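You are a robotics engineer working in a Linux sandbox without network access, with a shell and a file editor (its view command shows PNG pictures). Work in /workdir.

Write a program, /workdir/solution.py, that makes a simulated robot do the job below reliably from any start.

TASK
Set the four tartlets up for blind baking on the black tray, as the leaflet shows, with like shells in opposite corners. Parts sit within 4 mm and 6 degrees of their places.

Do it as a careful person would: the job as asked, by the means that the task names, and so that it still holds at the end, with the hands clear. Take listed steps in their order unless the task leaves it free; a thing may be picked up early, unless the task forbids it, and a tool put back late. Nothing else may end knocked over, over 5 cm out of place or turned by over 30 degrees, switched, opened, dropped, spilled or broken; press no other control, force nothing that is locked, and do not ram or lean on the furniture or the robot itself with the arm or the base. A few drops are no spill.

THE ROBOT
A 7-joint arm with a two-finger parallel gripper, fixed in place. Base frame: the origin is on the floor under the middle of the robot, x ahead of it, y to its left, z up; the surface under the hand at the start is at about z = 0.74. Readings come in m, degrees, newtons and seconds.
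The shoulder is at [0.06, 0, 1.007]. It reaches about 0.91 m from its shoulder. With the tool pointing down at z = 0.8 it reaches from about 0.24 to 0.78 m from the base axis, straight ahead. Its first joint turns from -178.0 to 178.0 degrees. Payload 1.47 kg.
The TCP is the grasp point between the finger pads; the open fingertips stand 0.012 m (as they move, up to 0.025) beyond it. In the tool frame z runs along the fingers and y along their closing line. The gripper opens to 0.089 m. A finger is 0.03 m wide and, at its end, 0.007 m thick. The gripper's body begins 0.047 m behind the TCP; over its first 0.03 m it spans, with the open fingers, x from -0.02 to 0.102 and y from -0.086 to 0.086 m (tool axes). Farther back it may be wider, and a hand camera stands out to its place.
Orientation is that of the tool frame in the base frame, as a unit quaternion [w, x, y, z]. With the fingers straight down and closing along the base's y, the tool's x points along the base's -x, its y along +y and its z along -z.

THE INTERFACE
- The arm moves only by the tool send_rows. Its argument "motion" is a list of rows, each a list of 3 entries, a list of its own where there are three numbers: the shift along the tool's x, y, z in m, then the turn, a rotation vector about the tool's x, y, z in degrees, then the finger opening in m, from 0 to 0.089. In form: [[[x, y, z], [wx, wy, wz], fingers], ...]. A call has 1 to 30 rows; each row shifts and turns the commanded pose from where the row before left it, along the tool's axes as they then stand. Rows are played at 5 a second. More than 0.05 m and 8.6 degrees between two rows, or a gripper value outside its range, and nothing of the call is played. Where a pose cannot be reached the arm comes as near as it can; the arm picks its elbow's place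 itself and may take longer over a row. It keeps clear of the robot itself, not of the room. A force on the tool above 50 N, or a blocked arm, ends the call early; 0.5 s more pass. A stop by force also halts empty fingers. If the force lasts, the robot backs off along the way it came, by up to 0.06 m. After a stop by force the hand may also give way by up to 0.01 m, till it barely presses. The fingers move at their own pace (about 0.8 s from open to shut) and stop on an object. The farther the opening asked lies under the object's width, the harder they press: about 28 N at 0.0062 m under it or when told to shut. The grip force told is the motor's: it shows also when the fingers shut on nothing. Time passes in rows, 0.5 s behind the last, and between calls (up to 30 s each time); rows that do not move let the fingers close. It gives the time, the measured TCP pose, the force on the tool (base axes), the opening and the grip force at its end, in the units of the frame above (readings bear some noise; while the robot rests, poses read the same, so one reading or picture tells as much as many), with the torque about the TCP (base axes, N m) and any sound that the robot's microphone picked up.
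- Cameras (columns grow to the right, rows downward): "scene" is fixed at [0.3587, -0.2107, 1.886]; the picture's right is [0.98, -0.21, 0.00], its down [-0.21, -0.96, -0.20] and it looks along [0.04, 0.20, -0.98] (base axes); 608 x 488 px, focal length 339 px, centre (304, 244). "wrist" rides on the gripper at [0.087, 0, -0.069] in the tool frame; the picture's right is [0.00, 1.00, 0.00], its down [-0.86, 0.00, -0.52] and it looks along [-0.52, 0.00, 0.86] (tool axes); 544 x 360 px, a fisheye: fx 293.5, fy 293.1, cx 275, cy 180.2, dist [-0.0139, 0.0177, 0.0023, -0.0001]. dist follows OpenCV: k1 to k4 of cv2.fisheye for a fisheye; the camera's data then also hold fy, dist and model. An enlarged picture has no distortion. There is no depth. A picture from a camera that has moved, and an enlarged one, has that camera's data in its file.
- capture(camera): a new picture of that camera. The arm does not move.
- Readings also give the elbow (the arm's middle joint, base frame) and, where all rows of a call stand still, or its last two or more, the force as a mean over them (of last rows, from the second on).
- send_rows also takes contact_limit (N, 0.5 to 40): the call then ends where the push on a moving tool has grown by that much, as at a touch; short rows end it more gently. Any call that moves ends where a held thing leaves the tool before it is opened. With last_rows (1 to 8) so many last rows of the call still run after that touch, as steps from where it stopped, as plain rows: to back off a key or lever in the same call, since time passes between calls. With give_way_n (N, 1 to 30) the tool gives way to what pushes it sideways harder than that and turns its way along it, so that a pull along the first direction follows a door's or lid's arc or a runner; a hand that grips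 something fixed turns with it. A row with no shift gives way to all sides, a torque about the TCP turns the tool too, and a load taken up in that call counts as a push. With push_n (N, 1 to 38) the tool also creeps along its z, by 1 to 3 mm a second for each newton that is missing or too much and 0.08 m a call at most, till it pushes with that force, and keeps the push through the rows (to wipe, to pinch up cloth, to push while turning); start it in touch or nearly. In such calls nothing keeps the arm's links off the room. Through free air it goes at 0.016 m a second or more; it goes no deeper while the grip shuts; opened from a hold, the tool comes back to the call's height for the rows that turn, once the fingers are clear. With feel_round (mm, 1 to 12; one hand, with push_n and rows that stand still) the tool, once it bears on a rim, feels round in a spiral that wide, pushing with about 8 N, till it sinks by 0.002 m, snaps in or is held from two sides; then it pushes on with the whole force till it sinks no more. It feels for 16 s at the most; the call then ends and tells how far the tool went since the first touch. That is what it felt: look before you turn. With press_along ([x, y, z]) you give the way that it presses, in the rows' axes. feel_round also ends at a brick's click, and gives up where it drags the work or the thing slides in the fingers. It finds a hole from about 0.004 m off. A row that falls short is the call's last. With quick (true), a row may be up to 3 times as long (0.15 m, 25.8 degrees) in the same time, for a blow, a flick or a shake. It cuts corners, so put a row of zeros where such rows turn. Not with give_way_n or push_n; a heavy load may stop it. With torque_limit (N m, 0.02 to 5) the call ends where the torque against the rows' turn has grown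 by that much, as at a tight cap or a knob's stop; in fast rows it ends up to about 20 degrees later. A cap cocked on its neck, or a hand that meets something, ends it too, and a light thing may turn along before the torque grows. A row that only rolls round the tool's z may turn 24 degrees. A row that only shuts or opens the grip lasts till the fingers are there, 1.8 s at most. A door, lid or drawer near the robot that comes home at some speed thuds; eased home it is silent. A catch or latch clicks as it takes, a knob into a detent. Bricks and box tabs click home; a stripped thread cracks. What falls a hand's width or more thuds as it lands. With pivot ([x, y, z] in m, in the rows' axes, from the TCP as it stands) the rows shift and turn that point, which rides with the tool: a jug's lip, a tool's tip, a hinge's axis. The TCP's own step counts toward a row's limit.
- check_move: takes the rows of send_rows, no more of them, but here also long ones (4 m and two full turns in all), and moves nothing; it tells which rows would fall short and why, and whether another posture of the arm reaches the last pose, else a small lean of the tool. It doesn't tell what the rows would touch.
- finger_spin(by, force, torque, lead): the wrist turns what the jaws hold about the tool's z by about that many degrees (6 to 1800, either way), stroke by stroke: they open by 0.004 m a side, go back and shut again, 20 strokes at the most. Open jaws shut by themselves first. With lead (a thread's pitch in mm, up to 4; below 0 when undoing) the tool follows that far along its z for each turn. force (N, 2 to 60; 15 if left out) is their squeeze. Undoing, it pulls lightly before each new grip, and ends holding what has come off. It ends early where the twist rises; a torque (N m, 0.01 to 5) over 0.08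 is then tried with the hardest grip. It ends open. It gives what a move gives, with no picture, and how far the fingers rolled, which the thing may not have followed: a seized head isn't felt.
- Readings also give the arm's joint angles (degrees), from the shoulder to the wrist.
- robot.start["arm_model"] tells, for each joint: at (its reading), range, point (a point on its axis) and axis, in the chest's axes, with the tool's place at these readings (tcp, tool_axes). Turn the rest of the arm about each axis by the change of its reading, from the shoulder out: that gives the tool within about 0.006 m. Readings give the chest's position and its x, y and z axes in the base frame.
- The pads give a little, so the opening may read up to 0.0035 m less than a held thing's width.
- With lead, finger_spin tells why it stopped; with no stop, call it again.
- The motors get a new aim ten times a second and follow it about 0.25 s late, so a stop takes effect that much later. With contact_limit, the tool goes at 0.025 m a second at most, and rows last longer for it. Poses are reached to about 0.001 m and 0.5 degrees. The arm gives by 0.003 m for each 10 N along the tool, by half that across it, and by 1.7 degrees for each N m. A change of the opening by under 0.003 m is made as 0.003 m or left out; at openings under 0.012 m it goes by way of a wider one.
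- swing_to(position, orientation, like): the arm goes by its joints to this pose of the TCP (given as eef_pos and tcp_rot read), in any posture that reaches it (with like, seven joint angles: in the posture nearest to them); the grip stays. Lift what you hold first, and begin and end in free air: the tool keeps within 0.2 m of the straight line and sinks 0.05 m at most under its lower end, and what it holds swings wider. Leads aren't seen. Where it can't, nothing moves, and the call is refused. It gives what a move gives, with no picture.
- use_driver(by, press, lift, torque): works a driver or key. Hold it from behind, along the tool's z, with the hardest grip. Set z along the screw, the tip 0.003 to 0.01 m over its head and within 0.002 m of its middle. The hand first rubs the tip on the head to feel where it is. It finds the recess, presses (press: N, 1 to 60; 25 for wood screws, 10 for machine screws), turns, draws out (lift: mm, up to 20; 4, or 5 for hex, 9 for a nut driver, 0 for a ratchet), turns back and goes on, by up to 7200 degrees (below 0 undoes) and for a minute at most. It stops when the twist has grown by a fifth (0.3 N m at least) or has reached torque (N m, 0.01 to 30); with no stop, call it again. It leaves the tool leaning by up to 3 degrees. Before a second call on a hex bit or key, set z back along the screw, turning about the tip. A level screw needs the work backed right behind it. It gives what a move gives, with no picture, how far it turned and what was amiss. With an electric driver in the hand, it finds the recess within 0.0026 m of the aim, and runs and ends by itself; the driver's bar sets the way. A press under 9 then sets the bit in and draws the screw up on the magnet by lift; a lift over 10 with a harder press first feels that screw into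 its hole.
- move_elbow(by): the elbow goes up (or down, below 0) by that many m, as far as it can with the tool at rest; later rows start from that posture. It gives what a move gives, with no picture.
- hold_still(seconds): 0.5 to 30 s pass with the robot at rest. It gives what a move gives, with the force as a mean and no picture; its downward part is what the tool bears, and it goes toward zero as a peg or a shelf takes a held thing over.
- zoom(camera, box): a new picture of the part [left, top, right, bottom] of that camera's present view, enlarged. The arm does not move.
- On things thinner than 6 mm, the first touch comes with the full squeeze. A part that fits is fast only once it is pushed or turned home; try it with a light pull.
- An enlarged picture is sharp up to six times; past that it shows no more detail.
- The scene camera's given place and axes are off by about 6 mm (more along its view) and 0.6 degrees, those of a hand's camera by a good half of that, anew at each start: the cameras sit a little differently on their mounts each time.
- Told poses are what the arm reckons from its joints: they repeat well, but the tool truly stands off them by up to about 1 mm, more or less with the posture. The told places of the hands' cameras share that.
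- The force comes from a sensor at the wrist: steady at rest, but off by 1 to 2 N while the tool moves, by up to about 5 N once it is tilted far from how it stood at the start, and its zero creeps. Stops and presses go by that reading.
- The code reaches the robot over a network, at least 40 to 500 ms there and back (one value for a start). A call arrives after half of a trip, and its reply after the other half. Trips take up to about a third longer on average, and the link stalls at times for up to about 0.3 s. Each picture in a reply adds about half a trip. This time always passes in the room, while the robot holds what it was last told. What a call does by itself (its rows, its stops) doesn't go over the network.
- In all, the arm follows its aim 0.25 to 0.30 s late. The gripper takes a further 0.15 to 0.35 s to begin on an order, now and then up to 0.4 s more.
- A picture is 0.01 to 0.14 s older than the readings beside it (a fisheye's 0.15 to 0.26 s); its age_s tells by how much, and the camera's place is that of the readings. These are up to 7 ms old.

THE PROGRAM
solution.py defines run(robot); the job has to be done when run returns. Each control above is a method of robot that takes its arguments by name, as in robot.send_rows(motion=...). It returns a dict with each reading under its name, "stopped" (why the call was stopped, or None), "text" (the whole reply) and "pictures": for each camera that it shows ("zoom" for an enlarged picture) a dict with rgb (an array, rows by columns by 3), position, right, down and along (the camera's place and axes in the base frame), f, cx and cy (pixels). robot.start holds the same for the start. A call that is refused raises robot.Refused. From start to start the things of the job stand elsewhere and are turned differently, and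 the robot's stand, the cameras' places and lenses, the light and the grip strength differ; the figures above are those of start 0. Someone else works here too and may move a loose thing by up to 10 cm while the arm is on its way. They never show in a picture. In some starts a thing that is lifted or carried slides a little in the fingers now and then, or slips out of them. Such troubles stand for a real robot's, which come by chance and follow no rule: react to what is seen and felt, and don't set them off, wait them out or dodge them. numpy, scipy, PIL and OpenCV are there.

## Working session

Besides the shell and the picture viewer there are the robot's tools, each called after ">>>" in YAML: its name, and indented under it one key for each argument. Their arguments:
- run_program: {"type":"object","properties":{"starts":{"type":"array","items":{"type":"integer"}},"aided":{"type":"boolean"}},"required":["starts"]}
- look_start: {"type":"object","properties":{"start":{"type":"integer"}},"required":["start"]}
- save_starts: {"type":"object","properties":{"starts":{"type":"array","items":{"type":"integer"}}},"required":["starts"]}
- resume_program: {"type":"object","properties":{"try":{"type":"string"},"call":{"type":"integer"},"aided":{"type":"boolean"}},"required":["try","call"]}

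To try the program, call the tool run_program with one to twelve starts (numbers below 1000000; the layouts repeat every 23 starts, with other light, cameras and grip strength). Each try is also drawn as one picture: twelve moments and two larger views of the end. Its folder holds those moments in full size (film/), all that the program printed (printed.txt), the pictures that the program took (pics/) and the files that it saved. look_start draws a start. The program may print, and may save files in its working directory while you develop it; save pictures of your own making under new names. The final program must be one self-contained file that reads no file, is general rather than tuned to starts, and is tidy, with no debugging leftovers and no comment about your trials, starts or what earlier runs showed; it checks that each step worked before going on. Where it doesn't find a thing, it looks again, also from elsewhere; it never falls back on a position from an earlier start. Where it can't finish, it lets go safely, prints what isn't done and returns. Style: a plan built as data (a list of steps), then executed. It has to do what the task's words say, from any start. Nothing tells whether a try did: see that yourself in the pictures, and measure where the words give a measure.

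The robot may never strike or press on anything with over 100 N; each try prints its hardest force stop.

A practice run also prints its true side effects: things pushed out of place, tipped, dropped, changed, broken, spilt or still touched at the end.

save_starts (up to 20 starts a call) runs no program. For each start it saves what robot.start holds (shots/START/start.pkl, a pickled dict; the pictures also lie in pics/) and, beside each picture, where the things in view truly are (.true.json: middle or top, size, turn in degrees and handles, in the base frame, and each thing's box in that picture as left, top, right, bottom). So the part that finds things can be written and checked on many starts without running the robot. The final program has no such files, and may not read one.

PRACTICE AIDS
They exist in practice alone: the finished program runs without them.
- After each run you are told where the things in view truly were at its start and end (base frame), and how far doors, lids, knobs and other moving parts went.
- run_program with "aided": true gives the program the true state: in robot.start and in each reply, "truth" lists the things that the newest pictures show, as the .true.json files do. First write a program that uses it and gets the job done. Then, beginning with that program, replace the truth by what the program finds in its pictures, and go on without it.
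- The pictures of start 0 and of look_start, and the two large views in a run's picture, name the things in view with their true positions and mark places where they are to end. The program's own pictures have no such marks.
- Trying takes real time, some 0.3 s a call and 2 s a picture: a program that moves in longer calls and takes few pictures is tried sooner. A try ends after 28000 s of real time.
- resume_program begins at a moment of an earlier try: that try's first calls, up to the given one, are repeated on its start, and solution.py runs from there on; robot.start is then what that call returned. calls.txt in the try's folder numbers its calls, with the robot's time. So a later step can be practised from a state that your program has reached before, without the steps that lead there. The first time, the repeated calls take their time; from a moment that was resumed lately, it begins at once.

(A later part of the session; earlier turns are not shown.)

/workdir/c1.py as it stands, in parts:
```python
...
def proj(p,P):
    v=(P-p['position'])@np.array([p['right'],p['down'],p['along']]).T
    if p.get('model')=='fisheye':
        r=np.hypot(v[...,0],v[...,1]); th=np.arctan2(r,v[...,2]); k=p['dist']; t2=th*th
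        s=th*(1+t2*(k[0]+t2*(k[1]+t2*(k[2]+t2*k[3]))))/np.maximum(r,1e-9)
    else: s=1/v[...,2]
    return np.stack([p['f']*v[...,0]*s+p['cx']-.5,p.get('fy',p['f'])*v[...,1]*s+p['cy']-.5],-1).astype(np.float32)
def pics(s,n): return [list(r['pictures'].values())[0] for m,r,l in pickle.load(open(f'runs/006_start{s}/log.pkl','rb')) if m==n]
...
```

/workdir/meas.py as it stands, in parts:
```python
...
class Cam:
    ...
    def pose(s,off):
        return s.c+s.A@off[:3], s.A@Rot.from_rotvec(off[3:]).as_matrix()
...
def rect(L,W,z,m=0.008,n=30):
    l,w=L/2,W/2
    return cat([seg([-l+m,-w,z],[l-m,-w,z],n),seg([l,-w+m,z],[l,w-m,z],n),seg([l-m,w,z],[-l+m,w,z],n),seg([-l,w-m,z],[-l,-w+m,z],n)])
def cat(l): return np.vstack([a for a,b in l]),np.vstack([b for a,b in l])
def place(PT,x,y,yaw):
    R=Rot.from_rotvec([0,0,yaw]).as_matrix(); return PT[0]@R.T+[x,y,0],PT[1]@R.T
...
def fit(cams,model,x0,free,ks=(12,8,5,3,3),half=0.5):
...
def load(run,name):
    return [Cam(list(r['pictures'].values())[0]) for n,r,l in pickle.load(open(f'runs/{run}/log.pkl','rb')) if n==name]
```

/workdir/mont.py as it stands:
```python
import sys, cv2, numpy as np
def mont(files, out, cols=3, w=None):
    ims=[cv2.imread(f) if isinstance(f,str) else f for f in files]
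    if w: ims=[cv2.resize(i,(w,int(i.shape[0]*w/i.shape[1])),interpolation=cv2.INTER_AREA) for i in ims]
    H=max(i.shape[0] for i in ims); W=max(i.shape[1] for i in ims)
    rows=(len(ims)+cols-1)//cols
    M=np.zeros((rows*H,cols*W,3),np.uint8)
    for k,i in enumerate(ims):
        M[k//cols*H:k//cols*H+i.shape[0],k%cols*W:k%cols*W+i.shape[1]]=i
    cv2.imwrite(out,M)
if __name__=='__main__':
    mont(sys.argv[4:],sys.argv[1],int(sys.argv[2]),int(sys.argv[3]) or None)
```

View /workdir/tmp/a.png

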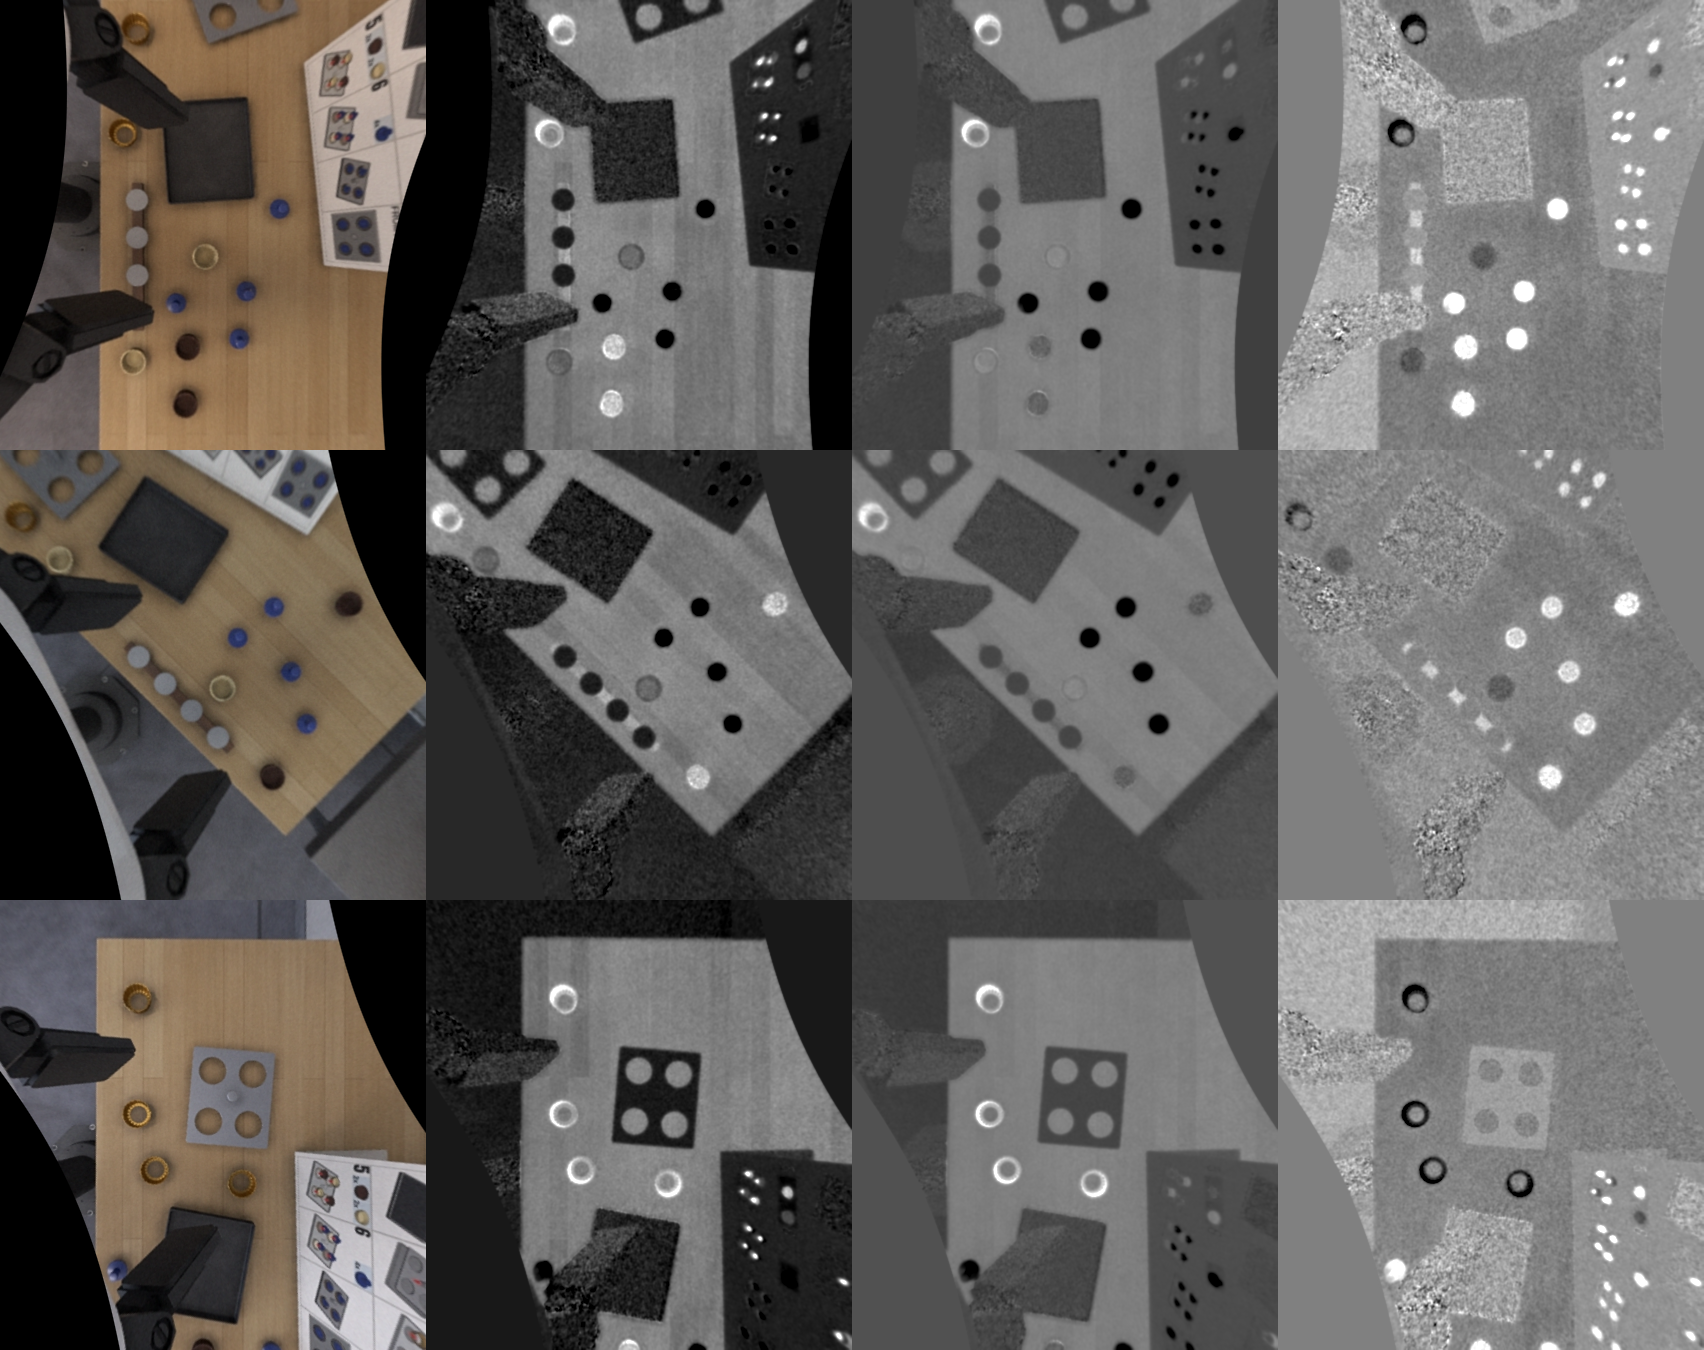

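```bash
cd /workdir; cat > c2.py <<'EOF'
from c1 import *
np.set_printoptions(precision=2,suppress=True,linewidth=200)
for s in range(23,35):
    T=json.load(open(f'shots/{s-23}/pics/000_scene.true.json'))['things']
    for cam in 'ws':
      ps=pics(s,cam); acc={}
      for o in T:
        c=np.array(o['centre']); p=min(ps,key=lambda p:np.linalg.norm(p['position'][:2]-c[:2]))
        L=np.log(cv2.GaussianBlur(p['rgb'].astype(np.float32),(0,0),.8)+3)
        def ring(r,z):
            a=np.linspace(0,6.28,40); u=proj(p,np.c_[c[0]+r*np.cos(a),c[1]+r*np.sin(a),a*0+z][None]); v=cv2.remap(L,u[...,0],u[...,1],cv2.INTER_LINEAR)[0]
            return np.median(np.c_[v[:,0]-v[:,1],v[:,1]-v[:,2],v[:,1]],0)
        n=o['name'][:5]
        r,z={'bakin':(.04,.742),'tin f':(.025,.749),'flute':(.0235,.75),'loose':(.012,.755),'plain':(.016,.75),'cocoa':(.016,.75),'pie w':(.012,.753)}[n]
        acc.setdefault(n,[]).append(ring(r,z))
        if n in('flute','plain','cocoa','pie w'): acc.setdefault('wood',[]).append(ring(.05,.74))
      m={k:np.median(v,0) for k,v in acc.items()}; w=m['wood']; g=m['loose']; e=(w-g)[:2]; n=np.linalg.norm(e); B=np.array([e,[e[1],-e[0]]])/n/n
      if cam=='w' or s%3==0: print(s,cam,'wood',w[:2],'grey',g[:2],'%.2f'%n,' '.join(f"{k[:3]}"+str(np.r_[B@(m[k]-g)[:2],m[k][2]-w[2]]) for k in('flute','plain','cocoa','pie w','bakin','tin f')),'%.2f'%(g[2]-w[2]))
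EOF
python3 c2.py
```

```text
23 w wood [0.25 0.35] grey [0.07 0.03] 0.36 flu[ 2.62 -0.42 -0.39] pla[ 1.05 -0.16 -0.16] coc[ 0.88  0.6  -1.38] pie[-1.45  0.38 -0.66] bak[ 0.07  0.04 -0.79] tin[-0.02  0.03 -0.14] 0.13
24 w wood [0.2  0.28] grey [ 0.02 -0.02] 0.35 flu[ 2.08 -0.29 -0.33] pla[ 0.98 -0.16 -0.09] coc[ 0.86  0.58 -1.35] pie[-1.29  0.36 -0.51] bak[ 0.03  0.03 -0.81] tin[-0.02  0.01 -0.04] 0.07
24 s wood [0.21 0.29] grey [ 0.06 -0.  ] 0.33 flu[ 1.43 -0.05 -0.33] pla[ 0.86 -0.16  0.11] coc[ 0.9   0.37 -0.9 ] pie[-0.29  0.3  -0.26] bak[-0.05 -0.05 -0.81] tin[-0.12 -0.06 -0.1 ] 0.04
25 w wood [0.21 0.31] grey [0.04 0.01] 0.34 flu[ 1.63 -0.15 -0.25] pla[ 1.   -0.13 -0.08] coc[ 0.84  0.55 -1.17] pie[-1.33  0.36 -0.65] bak[ 0.06  0.02 -0.77] tin[-0.    0.   -0.02] 0.08
26 w wood [0.15 0.26] grey [-0.03 -0.04] 0.35 flu[ 2.27 -0.33 -0.43] pla[ 1.   -0.15 -0.14] coc[ 0.8   0.54 -1.3 ] pie[-1.3   0.39 -0.61] bak[ 0.01  0.03 -0.89] tin[-0.06  0.02 -0.07] 0.17
27 w wood [0.18 0.23] grey [ 0.   -0.06] 0.34 flu[ 2.75 -0.43 -0.5 ] pla[ 0.97 -0.18 -0.03] coc[ 0.81  0.62 -1.36] pie[-1.23  0.38 -0.55] bak[ 0.01  0.03 -0.79] tin[-0.03  0.01  0.04] 0.17
27 s wood [0.15 0.26] grey [-0.01 -0.03] 0.33 flu[ 1.43 -0.03 -0.34] pla[ 0.87 -0.14  0.08] coc[ 0.92  0.38 -1.  ] pie[-0.75  0.36 -0.43] bak[-0.06 -0.   -0.87] tin[-0.09 -0.02 -0.12] 0.07
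28 w wood [0.18 0.28] grey [ 0.01 -0.02] 0.34 flu[ 2.35 -0.33 -0.51] pla[ 0.97 -0.15 -0.03] coc[ 0.78  0.58 -1.23] pie[-1.42  0.37 -0.6 ] bak[-0.    0.05 -0.88] tin[-0.06  0.02 -0.23] 0.19
29 w wood [0.16 0.27] grey [-0.02 -0.04] 0.36 flu[ 1.85 -0.19 -0.48] pla[ 1.   -0.15 -0.2 ] coc[ 0.79  0.55 -1.3 ] pie[-1.53  0.35 -0.67] bak[ 0.    0.02 -0.91] tin[-0.05  0.01 -0.12] 0.13
30 w wood [0.16 0.24] grey [-0.02 -0.06] 0.35 flu[ 2.18 -0.3  -0.48] pla[ 0.98 -0.17 -0.1 ] coc[ 0.88  0.55 -1.33] pie[-1.46  0.41 -0.54] bak[ 0.01  0.02 -0.78] tin[-0.05  0.01 -0.12] 0.15
30 s wood [0.12 0.26] grey [-0.   -0.01] 0.30 flu[ 1.07  0.05 -0.33] pla[ 0.96 -0.14 -0.06] coc[ 0.79  0.49 -1.02] pie[ 0.08  0.19 -0.4 ] bak[-0.2  -0.1  -0.87] tin[-0.25 -0.1  -0.1 ] -0.06
31 w wood [0.18 0.25] grey [-0.01 -0.05] 0.36 flu[ 2.07 -0.3  -0.37] pla[ 1.01 -0.16 -0.13] coc[ 0.79  0.5  -1.21] pie[-1.37  0.36 -0.63] bak[ 0.03  0.01 -0.62] tin[-0.02  0.02  0.01] 0.07
32 w wood [0.17 0.24] grey [-0.01 -0.06] 0.35 flu[ 2.39 -0.36 -0.59] pla[ 0.97 -0.16 -0.08] coc[ 0.75  0.55 -1.28] pie[-1.2   0.39 -0.5 ] bak[ 0.02  0.03 -0.81] tin[-0.01  0.01 -0.05] 0.03
33 w wood [0.15 0.23] grey [-0.03 -0.06] 0.34 flu[ 1.71 -0.18 -0.31] pla[ 0.96 -0.17 -0.13] coc[ 0.83  0.58 -1.31] pie[-1.36  0.44 -0.58] bak[ 0.02  0.02 -0.85] tin[-0.04  0.03 -0.13] 0.25
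33 s wood [0.16 0.29] grey [-0.01 -0.02] 0.36 flu[ 1.35 -0.14 -0.11] pla[ 0.99 -0.14 -0.08] coc[ 0.81  0.55 -1.31] pie[-1.38  0.32 -0.63] bak[ 0.03  0.02 -0.98] tin[-0.01  0.01 -0.13] 0.00
34 w wood [0.21 0.3 ] grey [ 0.03 -0.01] 0.36 flu[ 1.88 -0.23 -0.3 ] pla[ 0.98 -0.15 -0.18] coc[ 0.8   0.51 -1.25] pie[-1.53  0.36 -0.63] bak[ 0.04  0.03 -0.77] tin[-0.    0.01 -0.07] 0.08
```

```bash
cd /workdir
cat > m3.py <<'EOF'
from meas import *; from mont import mont
import json
x0,off=pickle.load(open('tmp/f2.pkl','rb'))
cams=load('005_start2','tray')
def model(x,c,i):
    l=[]
    R=Rot.from_rotvec([0,0,x['a']]).as_matrix(); e=R.T@(c.c-[x['x'],x['y'],0])
    for k,(ax,sg) in enumerate(((1,-1),(0,1),(1,1),(0,-1))):
        near=sg*e[ax]>(.103,.088)[ax]
        d,z=(x['db'],x['zb']) if near else (x['dt'],x['zt'])
        P,T=rect(.206+2*d,.176+2*d,z); l.append((P[30*k:30*k+30],T[30*k:30*k+30]))
    return place(cat(l),x['x'],x['y'],x['a'])
x={k:x0[k] for k in('t0','t1','t2','r0','r1','r2')}; x.update(x=.425,y=.327,a=np.radians(133),db=0,zb=.7396,dt=0,zt=.757)
x,_=fit(cams,model,x,['x','y','a','db','zb','dt','zt'],ks=(8,5,3,3))
# luminance profile over the far wall and near wall, on the rim plane
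R=Rot.from_rotvec([0,0,x['a']]).as_matrix()
ims=[]
for c in (cams[2],cams[5],cams[6]):
    X,Y=np.meshgrid(np.arange(.06,.115,.00015),np.arange(.045,.1,.00015))
    for sx,sy in((1,1),(-1,-1)):
        P=np.c_[sx*X.ravel(),sy*Y.ravel(),X.ravel()*0+.7576]@R.T+[x['x'],x['y'],0]
        u=(c.proj(P,off)-.5).astype(np.float32).reshape(*X.shape,2)
        im=cv2.remap(c.rgb[...,::-1].copy(),u[...,0],u[...,1],cv2.INTER_CUBIC); im=np.clip(im*2.2,0,255).astype(np.uint8)
        for v in(.1,.103): im[::8,int((v-.06)/.00015)]=(0,0,255)
        for v in(.085,.088): im[int((v-.045)/.00015),::8]=(0,0,255)
        ims.append(im)
fr=load('005_start2','frame')
for c in (fr[5],fr[3]):
    ctr=[x0['x'],x0['y']]; d=c.c-[*ctr,0]; d[2]=0; d/=np.linalg.norm(d); e=np.array([-d[1],d[0],0])
    r,z=np.meshgrid(np.arange(-.0275,.0275,.00015),np.arange(.795,.74,-.00015))
    P=np.array([*ctr,0])+r.reshape(-1,1)*e+z.reshape(-1,1)*[0,0,1]
    u=(c.proj(P,off)-.5).astype(np.float32).reshape(*r.shape,2); im=cv2.remap(c.rgb[...,::-1].copy(),u[...,0],u[...,1],cv2.INTER_CUBIC)
    for v in(-.01,0,.01): im[::8,int((v+.0275)/.00015)]=(0,0,255)
    for v in(.75,.76,.77,.78): im[int((.795-v)/.00015),::8]=(0,0,255)
    ims.append(im)
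mont(ims,'tmp/a.png',4)
# leaflet corners in scene pictures
for s,uv in ((4,[(333,145),(453,229),(519,139),(379,37)]),(5,[(281,117),(400,203),(455,110),(318,18)]),(8,[(341,125),(477,228),(552,137),(391,26)])):
    p=pickle.load(open(f'shots/{s}/start.pkl','rb'))['pictures']['scene']; c=Cam(p)
    def cor(v):
        a=np.array([np.cos(v[2]),np.sin(v[2]),0]); b=np.array([-a[1],a[0],0]); o=np.array([v[0],v[1],.742]); up=a*v[4]+[0,0,v[5]]
        return np.array([o+b*v[3]/2,o-b*v[3]/2,o-b*v[3]/2+up,o+b*v[3]/2+up])
    r=least_squares(lambda v:(c.proj(cor(v))-uv).ravel(),[.7,.2,.3,.4,.15,.2]); print(s,np.round(r.x,3),np.round(np.abs(r.fun).max(),1))
EOF
python3 m3.py
```

```text
med res 0.43183698707478657 817 {'x': 425.11, 'y': 327.6, 'a': 2328.27, 'db': -1.33, 'zb': 738.92, 'dt': -0.87, 'zt': 757.69}
4 [ 0.744 -0.046  0.071  0.398  0.135  0.298] 2.7
5 [ 0.811  0.238 -0.073  0.416  0.152  0.259] 0.5
8 [0.621 0.405 0.703 0.426 0.16  0.25 ] 0.7
```

View /workdir/tmp/a.png

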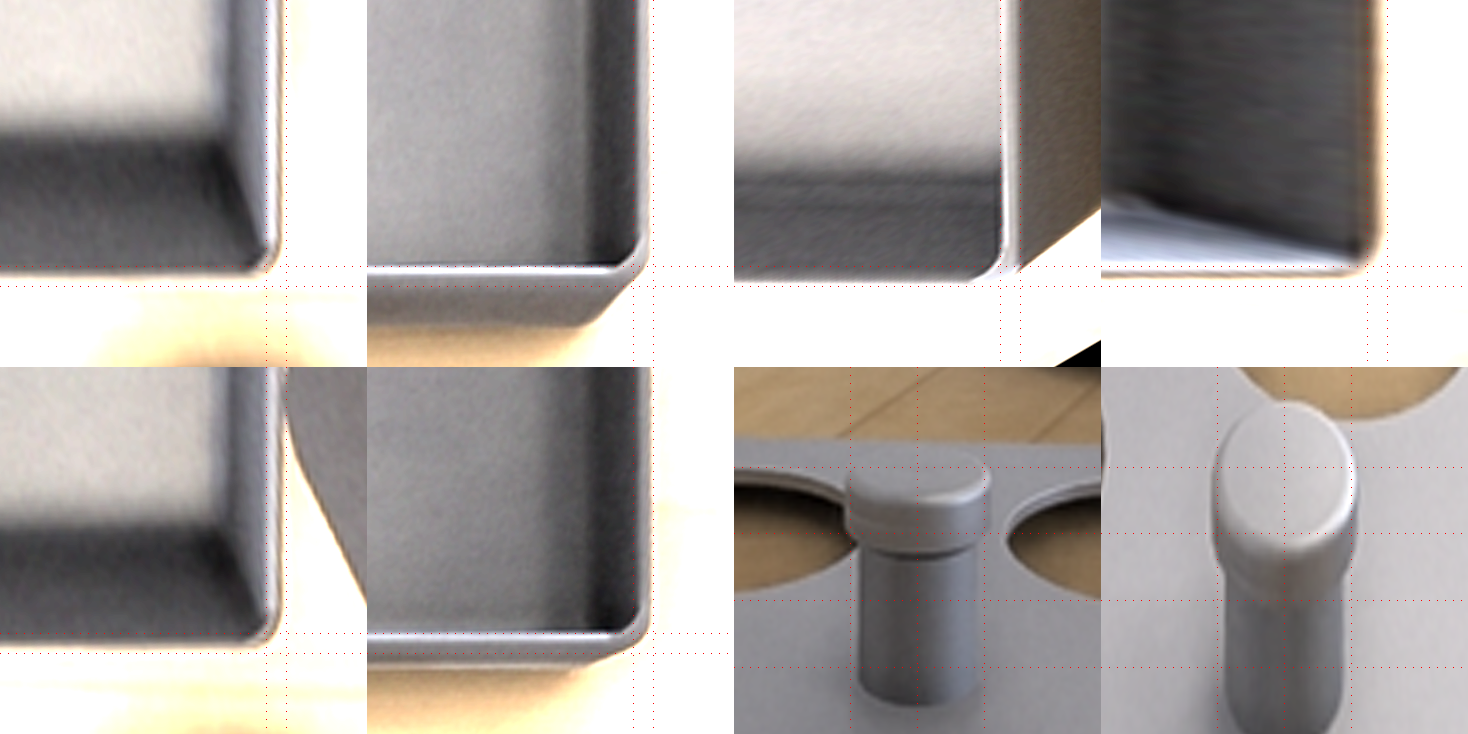

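```bash
cd /workdir
mkdir -p src; cat > src/a_model.py <<'EOF'
"""Sets four tartlets up for blind baking on the black tray.

The frame goes into the tray; then each of its corners gets a fluted tin, a loose bottom, a shell
and a pie weight. Everything is found with the wrist camera: roughly by its colour on a map of the
table, then exactly by fitting its outline to a close picture. Lengths are in m, angles in degrees.
"""
from dataclasses import dataclass, field, replace
from itertools import product

import cv2
import numpy as np
from scipy.optimize import least_squares
from scipy.spatial.transform import Rotation

# ------------------------------------------------------------------------------------ the things

TABLE = 0.74
UP = np.array([0.0, 0.0, 1.0])
TRAY_SIZE, TRAY_HEIGHT, TRAY_FLOOR = (0.206, 0.176), 0.018, 0.003
FRAME_SIZE, FRAME_PLATE = (0.197, 0.167), 0.009
HOLE_OFFSET, HOLE_RADIUS = np.array([0.052, 0.041]), 0.0281
CORNERS = ((1, 1), (-1, 1), (-1, -1), (1, -1))
RAIL_SIZE, RAIL_HEIGHT = (0.30, 0.022), 0.014
LEAFLET_WIDTH, LEAFLET_DEPTH, LEAFLET_HEIGHT = 0.42, 0.15, 0.26
FLUTES = 20


class Trouble(Exception):
    """A step did not go as meant; the text says what was seen or felt."""


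def ring(radius, height, centre=(0.0, 0.0), count=120):
    """Points of a level circle, with their outward normals."""
    angles = np.linspace(0, 2 * np.pi, count, endpoint=False)
    normals = np.c_[np.cos(angles), np.sin(angles), np.zeros(count)]
    return normals * radius + [*centre, height], normals


def rectangle(size, height, count=40, corner=0.008):
    """Points of a level rectangle without its corners, with their outward normals."""
    points, normals = [], []
    for axis, sign in product((0, 1), (1, -1)):
        side = np.full((count, 3), height, float)
        side[:, axis] = sign * size[axis] / 2
        side[:, 1 - axis] = np.linspace(-1, 1, count) * (size[1 - axis] / 2 - corner)
        points.append(side)
        normals.append(np.tile(sign * np.eye(3)[axis], (count, 1)))
    return np.vstack(points), np.vstack(normals)


def joined(loops):
    return tuple(np.vstack(part) for part in zip(*loops))


def holes():
    loops = [ring(HOLE_RADIUS, FRAME_PLATE, HOLE_OFFSET * corner, 60) for corner in CORNERS]
    return [(points, -normals) for points, normals in loops]


@dataclass(frozen=True, eq=False)
class Kind:
    """Shape, look and handling of one kind of thing; heights count from its foot."""
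    name: str
    colour: str
    radius: float
    height: float
    top: tuple = None           # the edge that shows all round from above
    foot: tuple = None          # if given, only the silhouette of the wall from foot to top is used
    contrast: tuple = None      # how warmth, redness and brightness rise from outside to inside
    grip_width: float = 0.0
    grip_height: float = 0.0
    bite: float = 0.0           # how far the fingertips reach below the grip height
    seat: float = 0.0           # height of its foot over the table when it is in its place


TRAY = Kind("tray", "black", 0.136, TRAY_HEIGHT, rectangle((0.2042, 0.1742), TRAY_HEIGHT),
            rectangle((0.2045, 0.1745), 0.0), (-0.5, 0, -1))
FRAME = Kind("frame", "grey", 0.129, 0.040, joined([rectangle(FRAME_SIZE, FRAME_PLATE)] + holes()), None,
             (-0.6, 0, 1), 0.022, 0.036, 0.018, TRAY_FLOOR)
TIN = Kind("tin", "gold", 0.029, 0.018, ring(0.0285, 0.0177), ring(0.0247, 0.0),
           (1, 0, 0), 0.058, 0.018, 0.008, TRAY_FLOOR)
BOTTOM = Kind("loose bottom", "grey", 0.022, 0.0016, ring(0.022, 0.0016), None,
              (-0.6, 0, 1), 0.044, 0.001, 0.004, TRAY_FLOOR + 0.002)
PLAIN = Kind("plain shell", "cream", 0.026, 0.018, ring(0.0251, 0.018), None,
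             (0, -2, 2), 0.052, 0.018, 0.007, TRAY_FLOOR + 0.0036)
COCOA = Kind("cocoa shell", "brown", 0.026, 0.018, ring(0.0256, 0.0174), ring(0.021, 0.0),
             (0, 1, -0.7), 0.052, 0.018, 0.007, TRAY_FLOOR + 0.0036)
WEIGHT = Kind("pie weight", "blue", 0.0205, 0.034, ring(0.02045, 0.011), None,
              (-0.5, 0, 0), 0.0175, 0.030, 0.011, TRAY_FLOOR + 0.0066)
RAIL = Kind("rail", "rail", 0.15, RAIL_HEIGHT)
LEAFLET = Kind("leaflet", "white", 0.21, LEAFLET_HEIGHT)
ROUND_KINDS = (TIN, BOTTOM, PLAIN, COCOA, WEIGHT)


def turn(degrees, axis=UP):
    return Rotation.from_rotvec(np.radians(degrees) * np.asarray(axis, float)).as_matrix()


def wrap(degrees, period=360.0):
    return (degrees + period / 2) % period - period / 2


def bearing(vector):
    return float(np.degrees(np.arctan2(vector[1], vector[0])))


@dataclass(eq=False)
class Thing:
    """A thing at a pose: the middle of its foot and its axes, as columns."""
    kind: Kind
    at: np.ndarray
    axes: np.ndarray = field(default_factory=lambda: np.eye(3))

    @property
    def yaw(self):
        return bearing(self.axes[:, 0])

    @property
    def tilt(self):
        return float(np.degrees(np.arccos(np.clip(self.axes[2, 2], -1, 1))))

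    def point(self, local):
        return self.at + np.asarray(local) @ self.axes.T

    def local(self, point):
        return (np.asarray(point) - self.at) @ self.axes

    def moved(self, change):
        """The thing shifted by change[:3] and turned by change[3:] (radians) about its top edge."""
        pivot = self.point(UP * self.kind.top[0][0, 2])
        spin = Rotation.from_rotvec(change[3:]).as_matrix()
        return Thing(self.kind, pivot + change[:3] + spin @ (self.at - pivot), spin @ self.axes)

    def outline(self, eye):
        """The edge points that show from the eye, in the thing's own axes, and their normals."""
        points, normals = self.kind.top
        if self.kind.foot is None:
            return points, normals
        feet = self.kind.foot[0]
        wall = np.cross(np.cross(UP, normals), points - feet)
        facing = np.sum(wall * (self.local(eye) - points), axis=1) > 0
        return np.where(facing[:, None], feet, points), normals


def apart(one, other):
    """Level distance between two points."""
    return float(np.hypot(one[0] - other[0], one[1] - other[1]))


def fingertip(opening):
    """How far the fingertips stand beyond the TCP: they swing on 55 mm links."""
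    return np.sqrt(0.055 ** 2 - (opening / 2 - 0.009) ** 2) - 0.030
EOF
cat > src/b_sight.py <<'EOF'


# ------------------------------------------------------------------------------------- pictures

WOOD_OVER_GREY = np.array([0.18, 0.30])     # log(R/G) and log(G/B) of the table less those of grey
CHROMA_AXES = np.array([[0.18, 0.30], [0.30, -0.18]]) / (WOOD_OVER_GREY @ WOOD_OVER_GREY)


def log_colours(rgb, blur):
    logs = np.log(cv2.GaussianBlur(rgb.astype(np.float32), (0, 0), blur) + 4)
    return np.dstack([logs[..., 0] - logs[..., 1], logs[..., 1] - logs[..., 2], logs[..., 1]])


def sample(image, pixels):
    return cv2.remap(image, pixels[..., 0].astype(np.float32), pixels[..., 1].astype(np.float32),
                     cv2.INTER_LINEAR, borderMode=cv2.BORDER_REPLICATE)


class Lens:
    """What is learnt about a camera: how it sits on its mount, and how it renders the wood."""

    def __init__(self, pictures):
        self.mount = np.zeros(6)
        colours = np.vstack([log_colours(p["rgb"], 1.5)[::3, ::3].reshape(-1, 3) for p in pictures])
        chroma = colours[colours[:, 2] > 3.8, :2]
        self.wood = WOOD_OVER_GREY
        for width in (0.16, 0.12, 0.08, 0.06):
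            self.wood = np.median(chroma[np.linalg.norm(chroma - self.wood, axis=1) < width], axis=0)


class View:
    """A picture as warmth (grey 0, wood 1), redness (wood 0) and brightness (log, wood 0)."""

    def __init__(self, picture, lens, tool=None, opening=None):
        self.picture, self.lens, self.tool, self.opening = picture, lens, tool, opening
        self.told_axes = np.array([picture["right"], picture["down"], picture["along"]], float).T
        self.height, self.width = picture["rgb"].shape[:2]
        colours = log_colours(picture["rgb"], 1.0)
        chroma = (colours[..., :2] - self.lens.wood) @ CHROMA_AXES.T + [1, 0]
        wood = (abs(chroma[..., 0] - 1) < 0.2) & (abs(chroma[..., 1]) < 0.06)
        level = np.median(colours[wood, 2]) if wood.mean() > 0.03 else np.percentile(colours[..., 2], 70)
        self.tones = np.dstack([chroma, colours[..., 2] - level]).astype(np.float32)

    @property
    def eye(self):
        return self.picture["position"] + self.told_axes @ self.lens.mount[:3]

    @property
    def axes(self):
        return self.told_axes @ Rotation.from_rotvec(self.lens.mount[3:]).as_matrix()

    def pixels(self, points):
        picture, rays = self.picture, (points - self.eye) @ self.axes
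        if picture.get("model") == "fisheye":
            across = np.maximum(np.hypot(rays[..., 0], rays[..., 1]), 1e-9)
            angle = np.arctan2(across, rays[..., 2])
            scale = angle * np.polyval([*picture["dist"][::-1], 1], np.minimum(angle, 1.3) ** 2) / across
        else:
            scale = 1 / np.maximum(rays[..., 2], 1e-6)
        focal = [picture["f"], picture.get("fy", picture["f"])]
        return rays[..., :2] * scale[..., None] * focal + [picture["cx"] - 0.5, picture["cy"] - 0.5]

    def shows(self, points, margin=0.002):
        """Which points lie in the picture and are not hidden by the hand."""
        pixels = self.pixels(points)
        shown = np.all((pixels > 3) & (pixels < [self.width - 4, self.height - 4]), axis=-1)
        if self.tool is None:
            return shown
        eye = (self.eye - self.tool.at) @ self.tool.axes
        rays = (points - self.eye) @ self.tool.axes
        for x in (0.016, 0.008, 0.0, -0.008, -0.016):
            share = (x - eye[0]) / np.minimum(rays[..., 0], -1e-6)
            aside = abs(eye[1] + share * rays[..., 1]) - self.opening / 2
            back = fingertip(self.opening) - (eye[2] + share * rays[..., 2])
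            finger = (back > -margin) & (aside > -margin) & (aside < 0.008 + margin + 0.45 * back)
            shown &= ~((share < 1.05) & (finger | (back > 0.045)))
        return shown


def ramp(values, zero, one):
    return np.clip((values - zero) / (one - zero), 0, 1)


COLOURS = {
    "wood": lambda w, r, b: ramp(abs(w - 1), 0.35, 0.2) * ramp(abs(r), 0.14, 0.07),
    "gold": lambda w, r, b: ramp(w, 1.2, 1.5) * ramp(r, 0.2, 0.1),
    "cream": lambda w, r, b: ramp(r, -0.05, -0.11) * ramp(abs(w - 0.9), 0.5, 0.35) * ramp(b, -0.9, -0.6),
    "brown": lambda w, r, b: ramp(r, 0.2, 0.35) * ramp(w, 0.1, 0.35) * ramp(b, -0.5, -0.8),
    "blue": lambda w, r, b: ramp(w, -0.25, -0.6) * ramp(r, 0.05, 0.15),
    "grey": lambda w, r, b: ramp(abs(w), 0.55, 0.35) * ramp(b, -0.55, -0.35),
    "black": lambda w, r, b: ramp(abs(w), 0.65, 0.4) * ramp(b, -0.3, -0.5),
    "white": lambda w, r, b: ramp(abs(w), 0.55, 0.35) * ramp(b, -0.1, 0.15),
    "rail": lambda w, r, b: ramp(abs(w - 1), 0.25, 0.45) + ramp(r, 0.08, 0.16) * ramp(abs(w - 1), 0.45, 0.25),
}


class Chart:
    """A map of the table from above, merged from views; the steepest view of a spot counts most."""

    def __init__(self, views, centre, reach, cell, height=0.012):
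        steps = np.arange(-reach, reach, cell)
        x, y = np.meshgrid(centre[0] + steps, centre[1] + steps)
        self.cell, self.points = cell, np.dstack([x, y, np.full_like(x, TABLE + height)])
        total, weights = 0.0, 0.0
        for view in views:
            rays = view.eye - self.points
            weight = view.shows(self.points, 0.004) * (rays[..., 2] / np.linalg.norm(rays, axis=2)) ** 24
            total = total + weight[..., None] * sample(view.tones, view.pixels(self.points))
            weights = weights + weight
        self.seen = (weights > 1e-8).astype(np.float32)
        self.tones = total / np.maximum(weights, 1e-12)[..., None]
        self.masks = {}

    def mask(self, colour):
        if colour not in self.masks:
            self.masks[colour] = (COLOURS[colour](*self.tones.transpose(2, 0, 1)) * self.seen).astype(np.float32)
        return self.masks[colour]

    def share(self, colour, region, reach, yaw=0.0):
        """For each cell, the share of the region round it that has the colour, as far as it is seen."""
        steps = np.arange(-int(reach / self.cell), int(reach / self.cell) + 1) * self.cell
        kernel = region(*(np.dstack(np.meshgrid(steps, steps)) @ turn(yaw)[:2, :2]).transpose(2, 0, 1))
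        kernel = kernel.astype(np.float32) / kernel.sum()
        hits, seen = (cv2.filter2D(image, -1, kernel, borderType=cv2.BORDER_CONSTANT)
                      for image in (self.mask(colour), self.seen))
        return hits / np.maximum(seen, 0.7)

    def rounds(self, kind, least=0.4):
        """The round things of a kind, the likeliest first."""
        def band(inner, outer):
            return lambda x, y: (np.hypot(x, y) >= inner) & (np.hypot(x, y) <= outer)
        radius = kind.radius
        body = band(0.6 * radius if kind is TIN else 0.0, 0.95 * radius)
        score = (self.share(kind.colour, body, radius)
                 - 1.5 * self.share(kind.colour, band(radius + 0.005, radius + 0.011), radius + 0.011))
        found = []
        while score.max() > least and len(found) < 12:
            point = self.points[np.unravel_index(score.argmax(), score.shape)]
            found.append(Thing(kind, np.array([point[0], point[1], TABLE])))
            found[-1].score = float(score.max())
            score[np.linalg.norm(self.points - point, axis=2) < 1.8 * radius] = 0
        return found

    def best(self, kind, least=0.5):
        """The likeliest pose of one of the large things, or None."""
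        reach, period, regions = PATTERNS[kind]

        def at_yaw(yaw):
            score = np.prod([self.share(colour, region, reach, yaw) for colour, region in regions], axis=0)
            cell = np.unravel_index(score.argmax(), score.shape)
            return score[cell], yaw, self.points[cell]
        yaw = max(map(at_yaw, np.arange(0, period, 6.0)), key=lambda hit: hit[0])[1]
        score, yaw, point = max(map(at_yaw, yaw + np.arange(-4, 5.0)), key=lambda hit: hit[0])
        thing = Thing(kind, np.array([point[0], point[1], TABLE]), turn(yaw))
        thing.score = float(score)
        return thing if score > least else None


def box(size, grown=0.0):
    return lambda x, y: (abs(x) <= size[0] / 2 + grown) & (abs(y) <= size[1] / 2 + grown)


def border(size, inner, outer):
    return lambda x, y: box(size, outer)(x, y) & ~box(size, inner)(x, y)


def in_holes(x, y):
    return np.hypot(abs(x) - HOLE_OFFSET[0], abs(y) - HOLE_OFFSET[1]) < HOLE_RADIUS


PATTERNS = {    # reach, period of yaw, and the regions that must have certain colours
    TRAY: (0.16, 180, (("black", border(TRAY_SIZE, -0.02, 0.0)), ("wood", border(TRAY_SIZE, 0.002, 0.014)))),
    FRAME: (0.15, 180, (("grey", lambda x, y: box(FRAME_SIZE)(x, y) & ~in_holes(x, y)),
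                        ("wood", lambda x, y: in_holes(x, y) | border(FRAME_SIZE, 0.002, 0.01)(x, y)))),
    RAIL: (0.17, 180, (("rail", box(RAIL_SIZE)),
                       ("wood", lambda x, y: (abs(x) < 0.16) & (abs(y - 0.03) < 0.007)),
                       ("wood", lambda x, y: (abs(x) < 0.16) & (abs(y + 0.03) < 0.007)))),
    LEAFLET: (0.26, 360, (("white", lambda x, y: (abs(y) < 0.21) & (x > 0) & (x < 0.012)),
                          ("wood", lambda x, y: (abs(y) < 0.21) & (x < 0) & (x > -0.02)),
                          ("wood", lambda x, y: (abs(abs(y) - 0.235) < 0.015) & (abs(x) < 0.02)))),
}


# ------------------------------------------------------------------------------ fitting outlines

LEVEL_SHIFTS = np.eye(6)[:2]
LEVEL_MOVES = np.eye(6)[[0, 1, 5]]


class Edges:
    """Edge strength along short lines across the outline of a thing, as a view shows it."""

    STEP = 0.5

    def __init__(self, view, thing, reach, hidden=None):
        points, normals = thing.outline(view.eye)
        keep = view.shows(thing.point(points))
        if hidden is not None:
            keep &= ~hidden(thing.point(points))
        self.view, self.share_shown = view, keep.mean()
        if keep.sum() < 12:
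            raise Trouble(f"the {thing.kind.name} is out of sight")
        self.points, normals = points[keep], normals[keep]
        self.start = view.pixels(thing.point(self.points))
        along = view.pixels(thing.point(self.points + 1e-4 * np.cross(UP, normals))) - self.start
        along /= np.linalg.norm(along, axis=1, keepdims=True)
        self.across = np.c_[along[:, 1], -along[:, 0]]
        outward = view.pixels(thing.point(self.points + 1e-4 * normals)) - self.start
        self.across *= np.sign(np.sum(self.across * outward, axis=1))[:, None]
        self.scale = view.picture["f"] / np.linalg.norm(thing.at - view.eye)
        count = int(max(reach * self.scale, 2.0) / self.STEP)
        self.offsets = np.arange(-count, count + 1) * self.STEP
        lines = self.start[:, None] + self.across[:, None] * self.offsets[:, None]
        tone = view.tones @ np.float32(thing.kind.contrast)
        gap = max(1.0, 0.0003 * self.scale) * self.across[:, None]
        self.strength = np.mean([sample(tone, lines - gap + side * along[:, None])
                                 - sample(tone, lines + gap + side * along[:, None]) for side in (-2, 0, 2)], axis=0)

    def shifts(self, thing):
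        """How far, in pixels, each point has gone along its line when the thing is at this pose."""
        return np.sum((self.view.pixels(thing.point(self.points)) - self.start) * self.across, axis=1)

    def support(self, shifts):
        """How well edges bear out each row of shifts, from 0 to 1."""
        soft = cv2.GaussianBlur(np.tanh(np.maximum(self.strength, 0) / 0.4), (0, 0),
                                sigmaX=max(0.0004 * self.scale / self.STEP, 1), sigmaY=0.5)
        columns = np.clip(np.rint((shifts - self.offsets[0]) / self.STEP).astype(int), 0, len(self.offsets) - 1)
        return soft[np.arange(len(self.points)), columns].mean(axis=-1)

    def peaks(self):
        """Where the edge lies on each line, and whether there is a clear one."""
        rows, best = np.arange(len(self.points)), self.strength.argmax(axis=1)
        inner = np.clip(best, 1, len(self.offsets) - 2)
        before, peak, after = (self.strength[rows, inner + k] for k in (-1, 0, 1))
        nudge = 0.5 * (before - after) / np.minimum(before - 2 * peak + after, -1e-6)
        return self.offsets[inner] + self.STEP * np.clip(nudge, -1, 1), (best == inner) & (peak > 0.08)


def align(view, thing, freedoms, spans, hidden=None):
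    """The pose, on a grid of the given spans along the freedoms, that the edges bear out best."""
    edges = Edges(view, thing, 0.012, hidden)
    slopes = np.array([edges.shifts(thing.moved(1e-4 * freedom)) / 1e-4 for freedom in freedoms])
    count = 25 if len(freedoms) < 3 else 15
    grid = np.array(list(product(*(np.linspace(-span, span, count) for span in spans))))
    return thing.moved(grid[edges.support(grid @ slopes).argmax()] @ freedoms)


def refine(view, thing, freedoms, hidden=None):
    """The pose that fits the nearest edges, and the share of the outline that they confirm."""
    for reach in (0.002, 0.0013, 0.0013):
        edges = Edges(view, thing, reach, hidden)
        offsets, clear = edges.peaks()
        slopes = np.array([edges.shifts(thing.moved(1e-4 * freedom)) / 1e-4 for freedom in freedoms]).T
        slack, change = max(0.0005 * edges.scale, 0.7), np.zeros(len(freedoms))
        for _ in range(8):
            weighted = slopes.T * clear / (1 + ((slopes @ change - offsets) / slack) ** 2)
            change = np.linalg.solve(weighted @ slopes + 100 * np.eye(len(freedoms)), weighted @ offsets)
        thing = thing.moved(change @ freedoms)
    return thing, float(np.mean(clear & (abs(slopes @ change - offsets) < 1.6 * slack)))
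EOF
cat > build.sh <<'EOF'
#!/bin/bash
cd /workdir; cat src/[a-e]_*.py > core.py
if [ -n "$1" ]; then cat core.py "$1" > solution.py; else cp core.py solution.py; fi
EOF
chmod +x build.sh; ./build.sh
cat > t1.py <<'EOF'
from core import *
import pickle, json, time, sys
from types import SimpleNamespace as NS
from mont import mont
def q2R(q): return Rotation.from_quat([q[1],q[2],q[3],q[0]]).as_matrix()
N={'baking tray':TRAY,'tin frame':FRAME,'fluted tin':TIN,'loose bottom':BOTTOM,'plain tartlet shell':PLAIN,'cocoa tartlet shell':COCOA,'pie weight':WEIGHT}
ims=[]
for s in range(23,35):
    L=[(r['pictures']['wrist'],l) for m,r,l in pickle.load(open(f'runs/006_start{s}/log.pkl','rb')) if m=='w']
    t=time.time(); lens=Lens([p for p,l in L])
    V=[View(p,lens,NS(at=np.array(l['eef_pos']),axes=q2R(l['tcp_rot'])),l['opening']) for p,l in L]
    c=Chart(V,(.3,.2),.85,.0025); c2=Chart(V,(.3,.2),.85,.005)
    T=json.load(open(f'shots/{s-23}/pics/000_scene.true.json'))['things']
    im=(np.dstack([c.mask('blue')+c.mask('grey')*.6,c.mask('wood')*.3+c.mask('cream')+c.mask('grey')*.6,c.mask('gold')+c.mask('brown')*.6+c.mask('grey')*.6]).clip(0,1)*255).astype(np.uint8).copy()
    px=lambda p:(int((p[0]+.55)/.0025),int((p[1]+.65)/.0025))
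    o=f'{s} '
    for k in ROUND_KINDS:
        o+=k.name[:4]+':'
        for f in c.rounds(k,.3):
            d=min(apart(f.at,x['centre']) for x in T if N[x['name']] is k)
            o+=f' {f.score:.2f}'+('' if d<.015 else '?')
            cv2.circle(im,px(f.at),14,(255,255,255),1)
        o+=' '
    for k in (TRAY,FRAME,RAIL,LEAFLET):
        f=c2.best(k,0); o+=f'{k.name[:4]} {f.score:.2f} '
        for x in T:
            if N[x['name']] is k: o+='(%.0f,%.0f) '%(apart(f.at,x['centre'])*1000,wrap(f.yaw-x['yaw'],180))
        cv2.line(im,px(f.at),px(f.point([.1,0,0])),(0,255,255),2)
    print(o,'%.1fs'%(time.time()-t)); ims.append(im[::-1])
mont(ims[:12:2],'tmp/a.png',3,450)
EOF
python3 t1.py
```

```text
23 tin: 1.00 0.99 0.98 0.96 loos: 1.00 1.00 1.00 0.99 0.62? 0.59? 0.56? 0.55? 0.54? 0.52? 0.49? 0.49? plai: 0.98 0.97 coco: 0.95 0.94 pie : 0.98 0.97? 0.96 0.96? 0.47? 0.37? 0.32? tray 0.90 (3,0) fram 0.81 (4,-1) rail 0.91 leaf 0.84  7.0s
24 tin: 0.99 0.98 0.97 0.96 loos: 1.00 1.00 1.00 1.00 0.59? 0.57? 0.54? 0.49? 0.49? 0.49? 0.47? 0.47? plai: 0.99 0.99 coco: 0.97 0.96 pie : 0.98? 0.98 0.98? 0.87 0.52? 0.33? tray 0.95 (4,0) fram 0.81 (6,-1) rail 0.93 leaf 0.84  7.0s
25 tin: 0.99 0.98 0.98 0.97 loos: 1.00 1.00 1.00 1.00 0.62? 0.56? 0.55? 0.54? 0.53? 0.51? 0.48? 0.48? plai: 0.96 0.95 coco: 0.98 0.97 pie : 0.98? 0.98 0.96 0.96? 0.57? 0.35? 0.32? tray 0.92 (8,0) fram 0.85 (10,-1) rail 0.94 leaf 0.83  6.9s
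26 tin: 0.99 0.99 0.97 0.93 loos: 1.00 1.00 1.00 1.00 0.78? 0.58? 0.54? 0.48? 0.48? 0.47? 0.47? 0.46? plai: 0.98 0.98 coco: 0.95 0.94 pie : 0.97 0.97? 0.94 0.93? 0.55? 0.33? tray 0.97 (4,1) fram 0.80 (7,0) rail 0.94 leaf 0.80  6.8s
27 tin: 1.00 0.99 0.99 0.98 loos: 1.00 1.00 1.00 1.00 0.62? 0.62? 0.58? 0.51? 0.48? 0.47? 0.45? 0.45? plai: 0.99 0.99 coco: 0.96 0.96 pie : 0.98? 0.97 0.96? 0.80 0.49? 0.31? tray 0.87 (1,-1) fram 0.82 (4,0) rail 0.94 leaf 0.90  6.7s
28 tin: 1.00 0.98 0.97 0.90 loos: 1.00 1.00 1.00 1.00 0.83? 0.50? 0.47? 0.46? 0.46? 0.45? 0.43? 0.43? plai: 0.95 0.95 coco: 0.95 0.94 pie : 0.96 0.95? 0.93 0.93? 0.45? 0.36? tray 0.89 (4,1) fram 0.75 (4,1) rail 0.89 leaf 0.81  6.8s
29 tin: 1.00 0.99 0.92 0.92 0.35? loos: 1.00 1.00 1.00 1.00 0.81? 0.59? 0.51? 0.51? 0.49? 0.49? 0.49? 0.49? plai: 0.95 0.95 coco: 0.92 0.91 0.45? 0.42? pie : 0.95? 0.94? 0.93 0.93 0.58? 0.46? 0.35? tray 0.88 (4,1) fram 0.75 (2,2) rail 0.91 leaf 0.77  6.9s
30 tin: 0.99 0.99 0.99 0.96 0.45? loos: 1.00 1.00 1.00 1.00 0.76? 0.58? 0.54? 0.50? 0.48? 0.48? 0.48? 0.44? plai: 1.00 0.99 coco: 0.95 0.95 pie : 0.98? 0.98 0.97 0.97? 0.58? 0.39? 0.37? 0.33? tray 0.88 (3,0) fram 0.78 (4,0) rail 0.93 leaf 0.80  7.0s
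31 tin: 0.99 0.98 0.98 0.93 loos: 1.00 1.00 1.00 1.00 0.75? 0.71? 0.59? 0.53? 0.51? 0.51? 0.50? 0.50? plai: 1.00 0.99 coco: 0.96 0.96 pie : 0.98 0.97 0.97? 0.97? 0.49? 0.36? tray 0.87 (1,-2) fram 0.83 (3,0) rail 0.93 leaf 0.80  7.0s
32 tin: 0.97 0.96 0.96 0.96 loos: 1.00 1.00 1.00 1.00 0.76? 0.74? 0.65? 0.63? 0.61? 0.56? 0.49? 0.48? plai: 0.99 0.99 coco: 0.94 0.94 0.39? pie : 0.95 0.94? 0.92? 0.86 0.52? 0.37? tray 0.91 (4,0) fram 0.76 (4,0) rail 0.95 leaf 0.82  7.0s
33 tin: 0.99 0.99 0.99 0.95 0.45? 0.34? loos: 1.00 1.00 1.00 1.00 0.79? 0.78? 0.73? 0.62? 0.58? 0.50? 0.49? 0.49? plai: 0.98 0.97 coco: 0.95 0.91 0.52? 0.36? pie : 0.96? 0.96 0.95 0.95? 0.53? 0.41? tray 0.89 (6,0) fram 0.76 (9,0) rail 0.93 leaf 0.84  7.2s
34 tin: 1.00 0.98 0.97 0.97 0.37? loos: 1.00 1.00 1.00 1.00 0.75? 0.56? 0.51? 0.50? 0.50? 0.50? 0.49? 0.47? plai: 1.00 0.98 coco: 0.97 0.97 0.51? 0.38? pie : 0.99? 0.99? 0.98 0.97 0.56? 0.36? 0.36? 0.32? tray 0.89 (8,0) fram 0.80 (8,0) rail 0.94 leaf 0.84  7.4s
```

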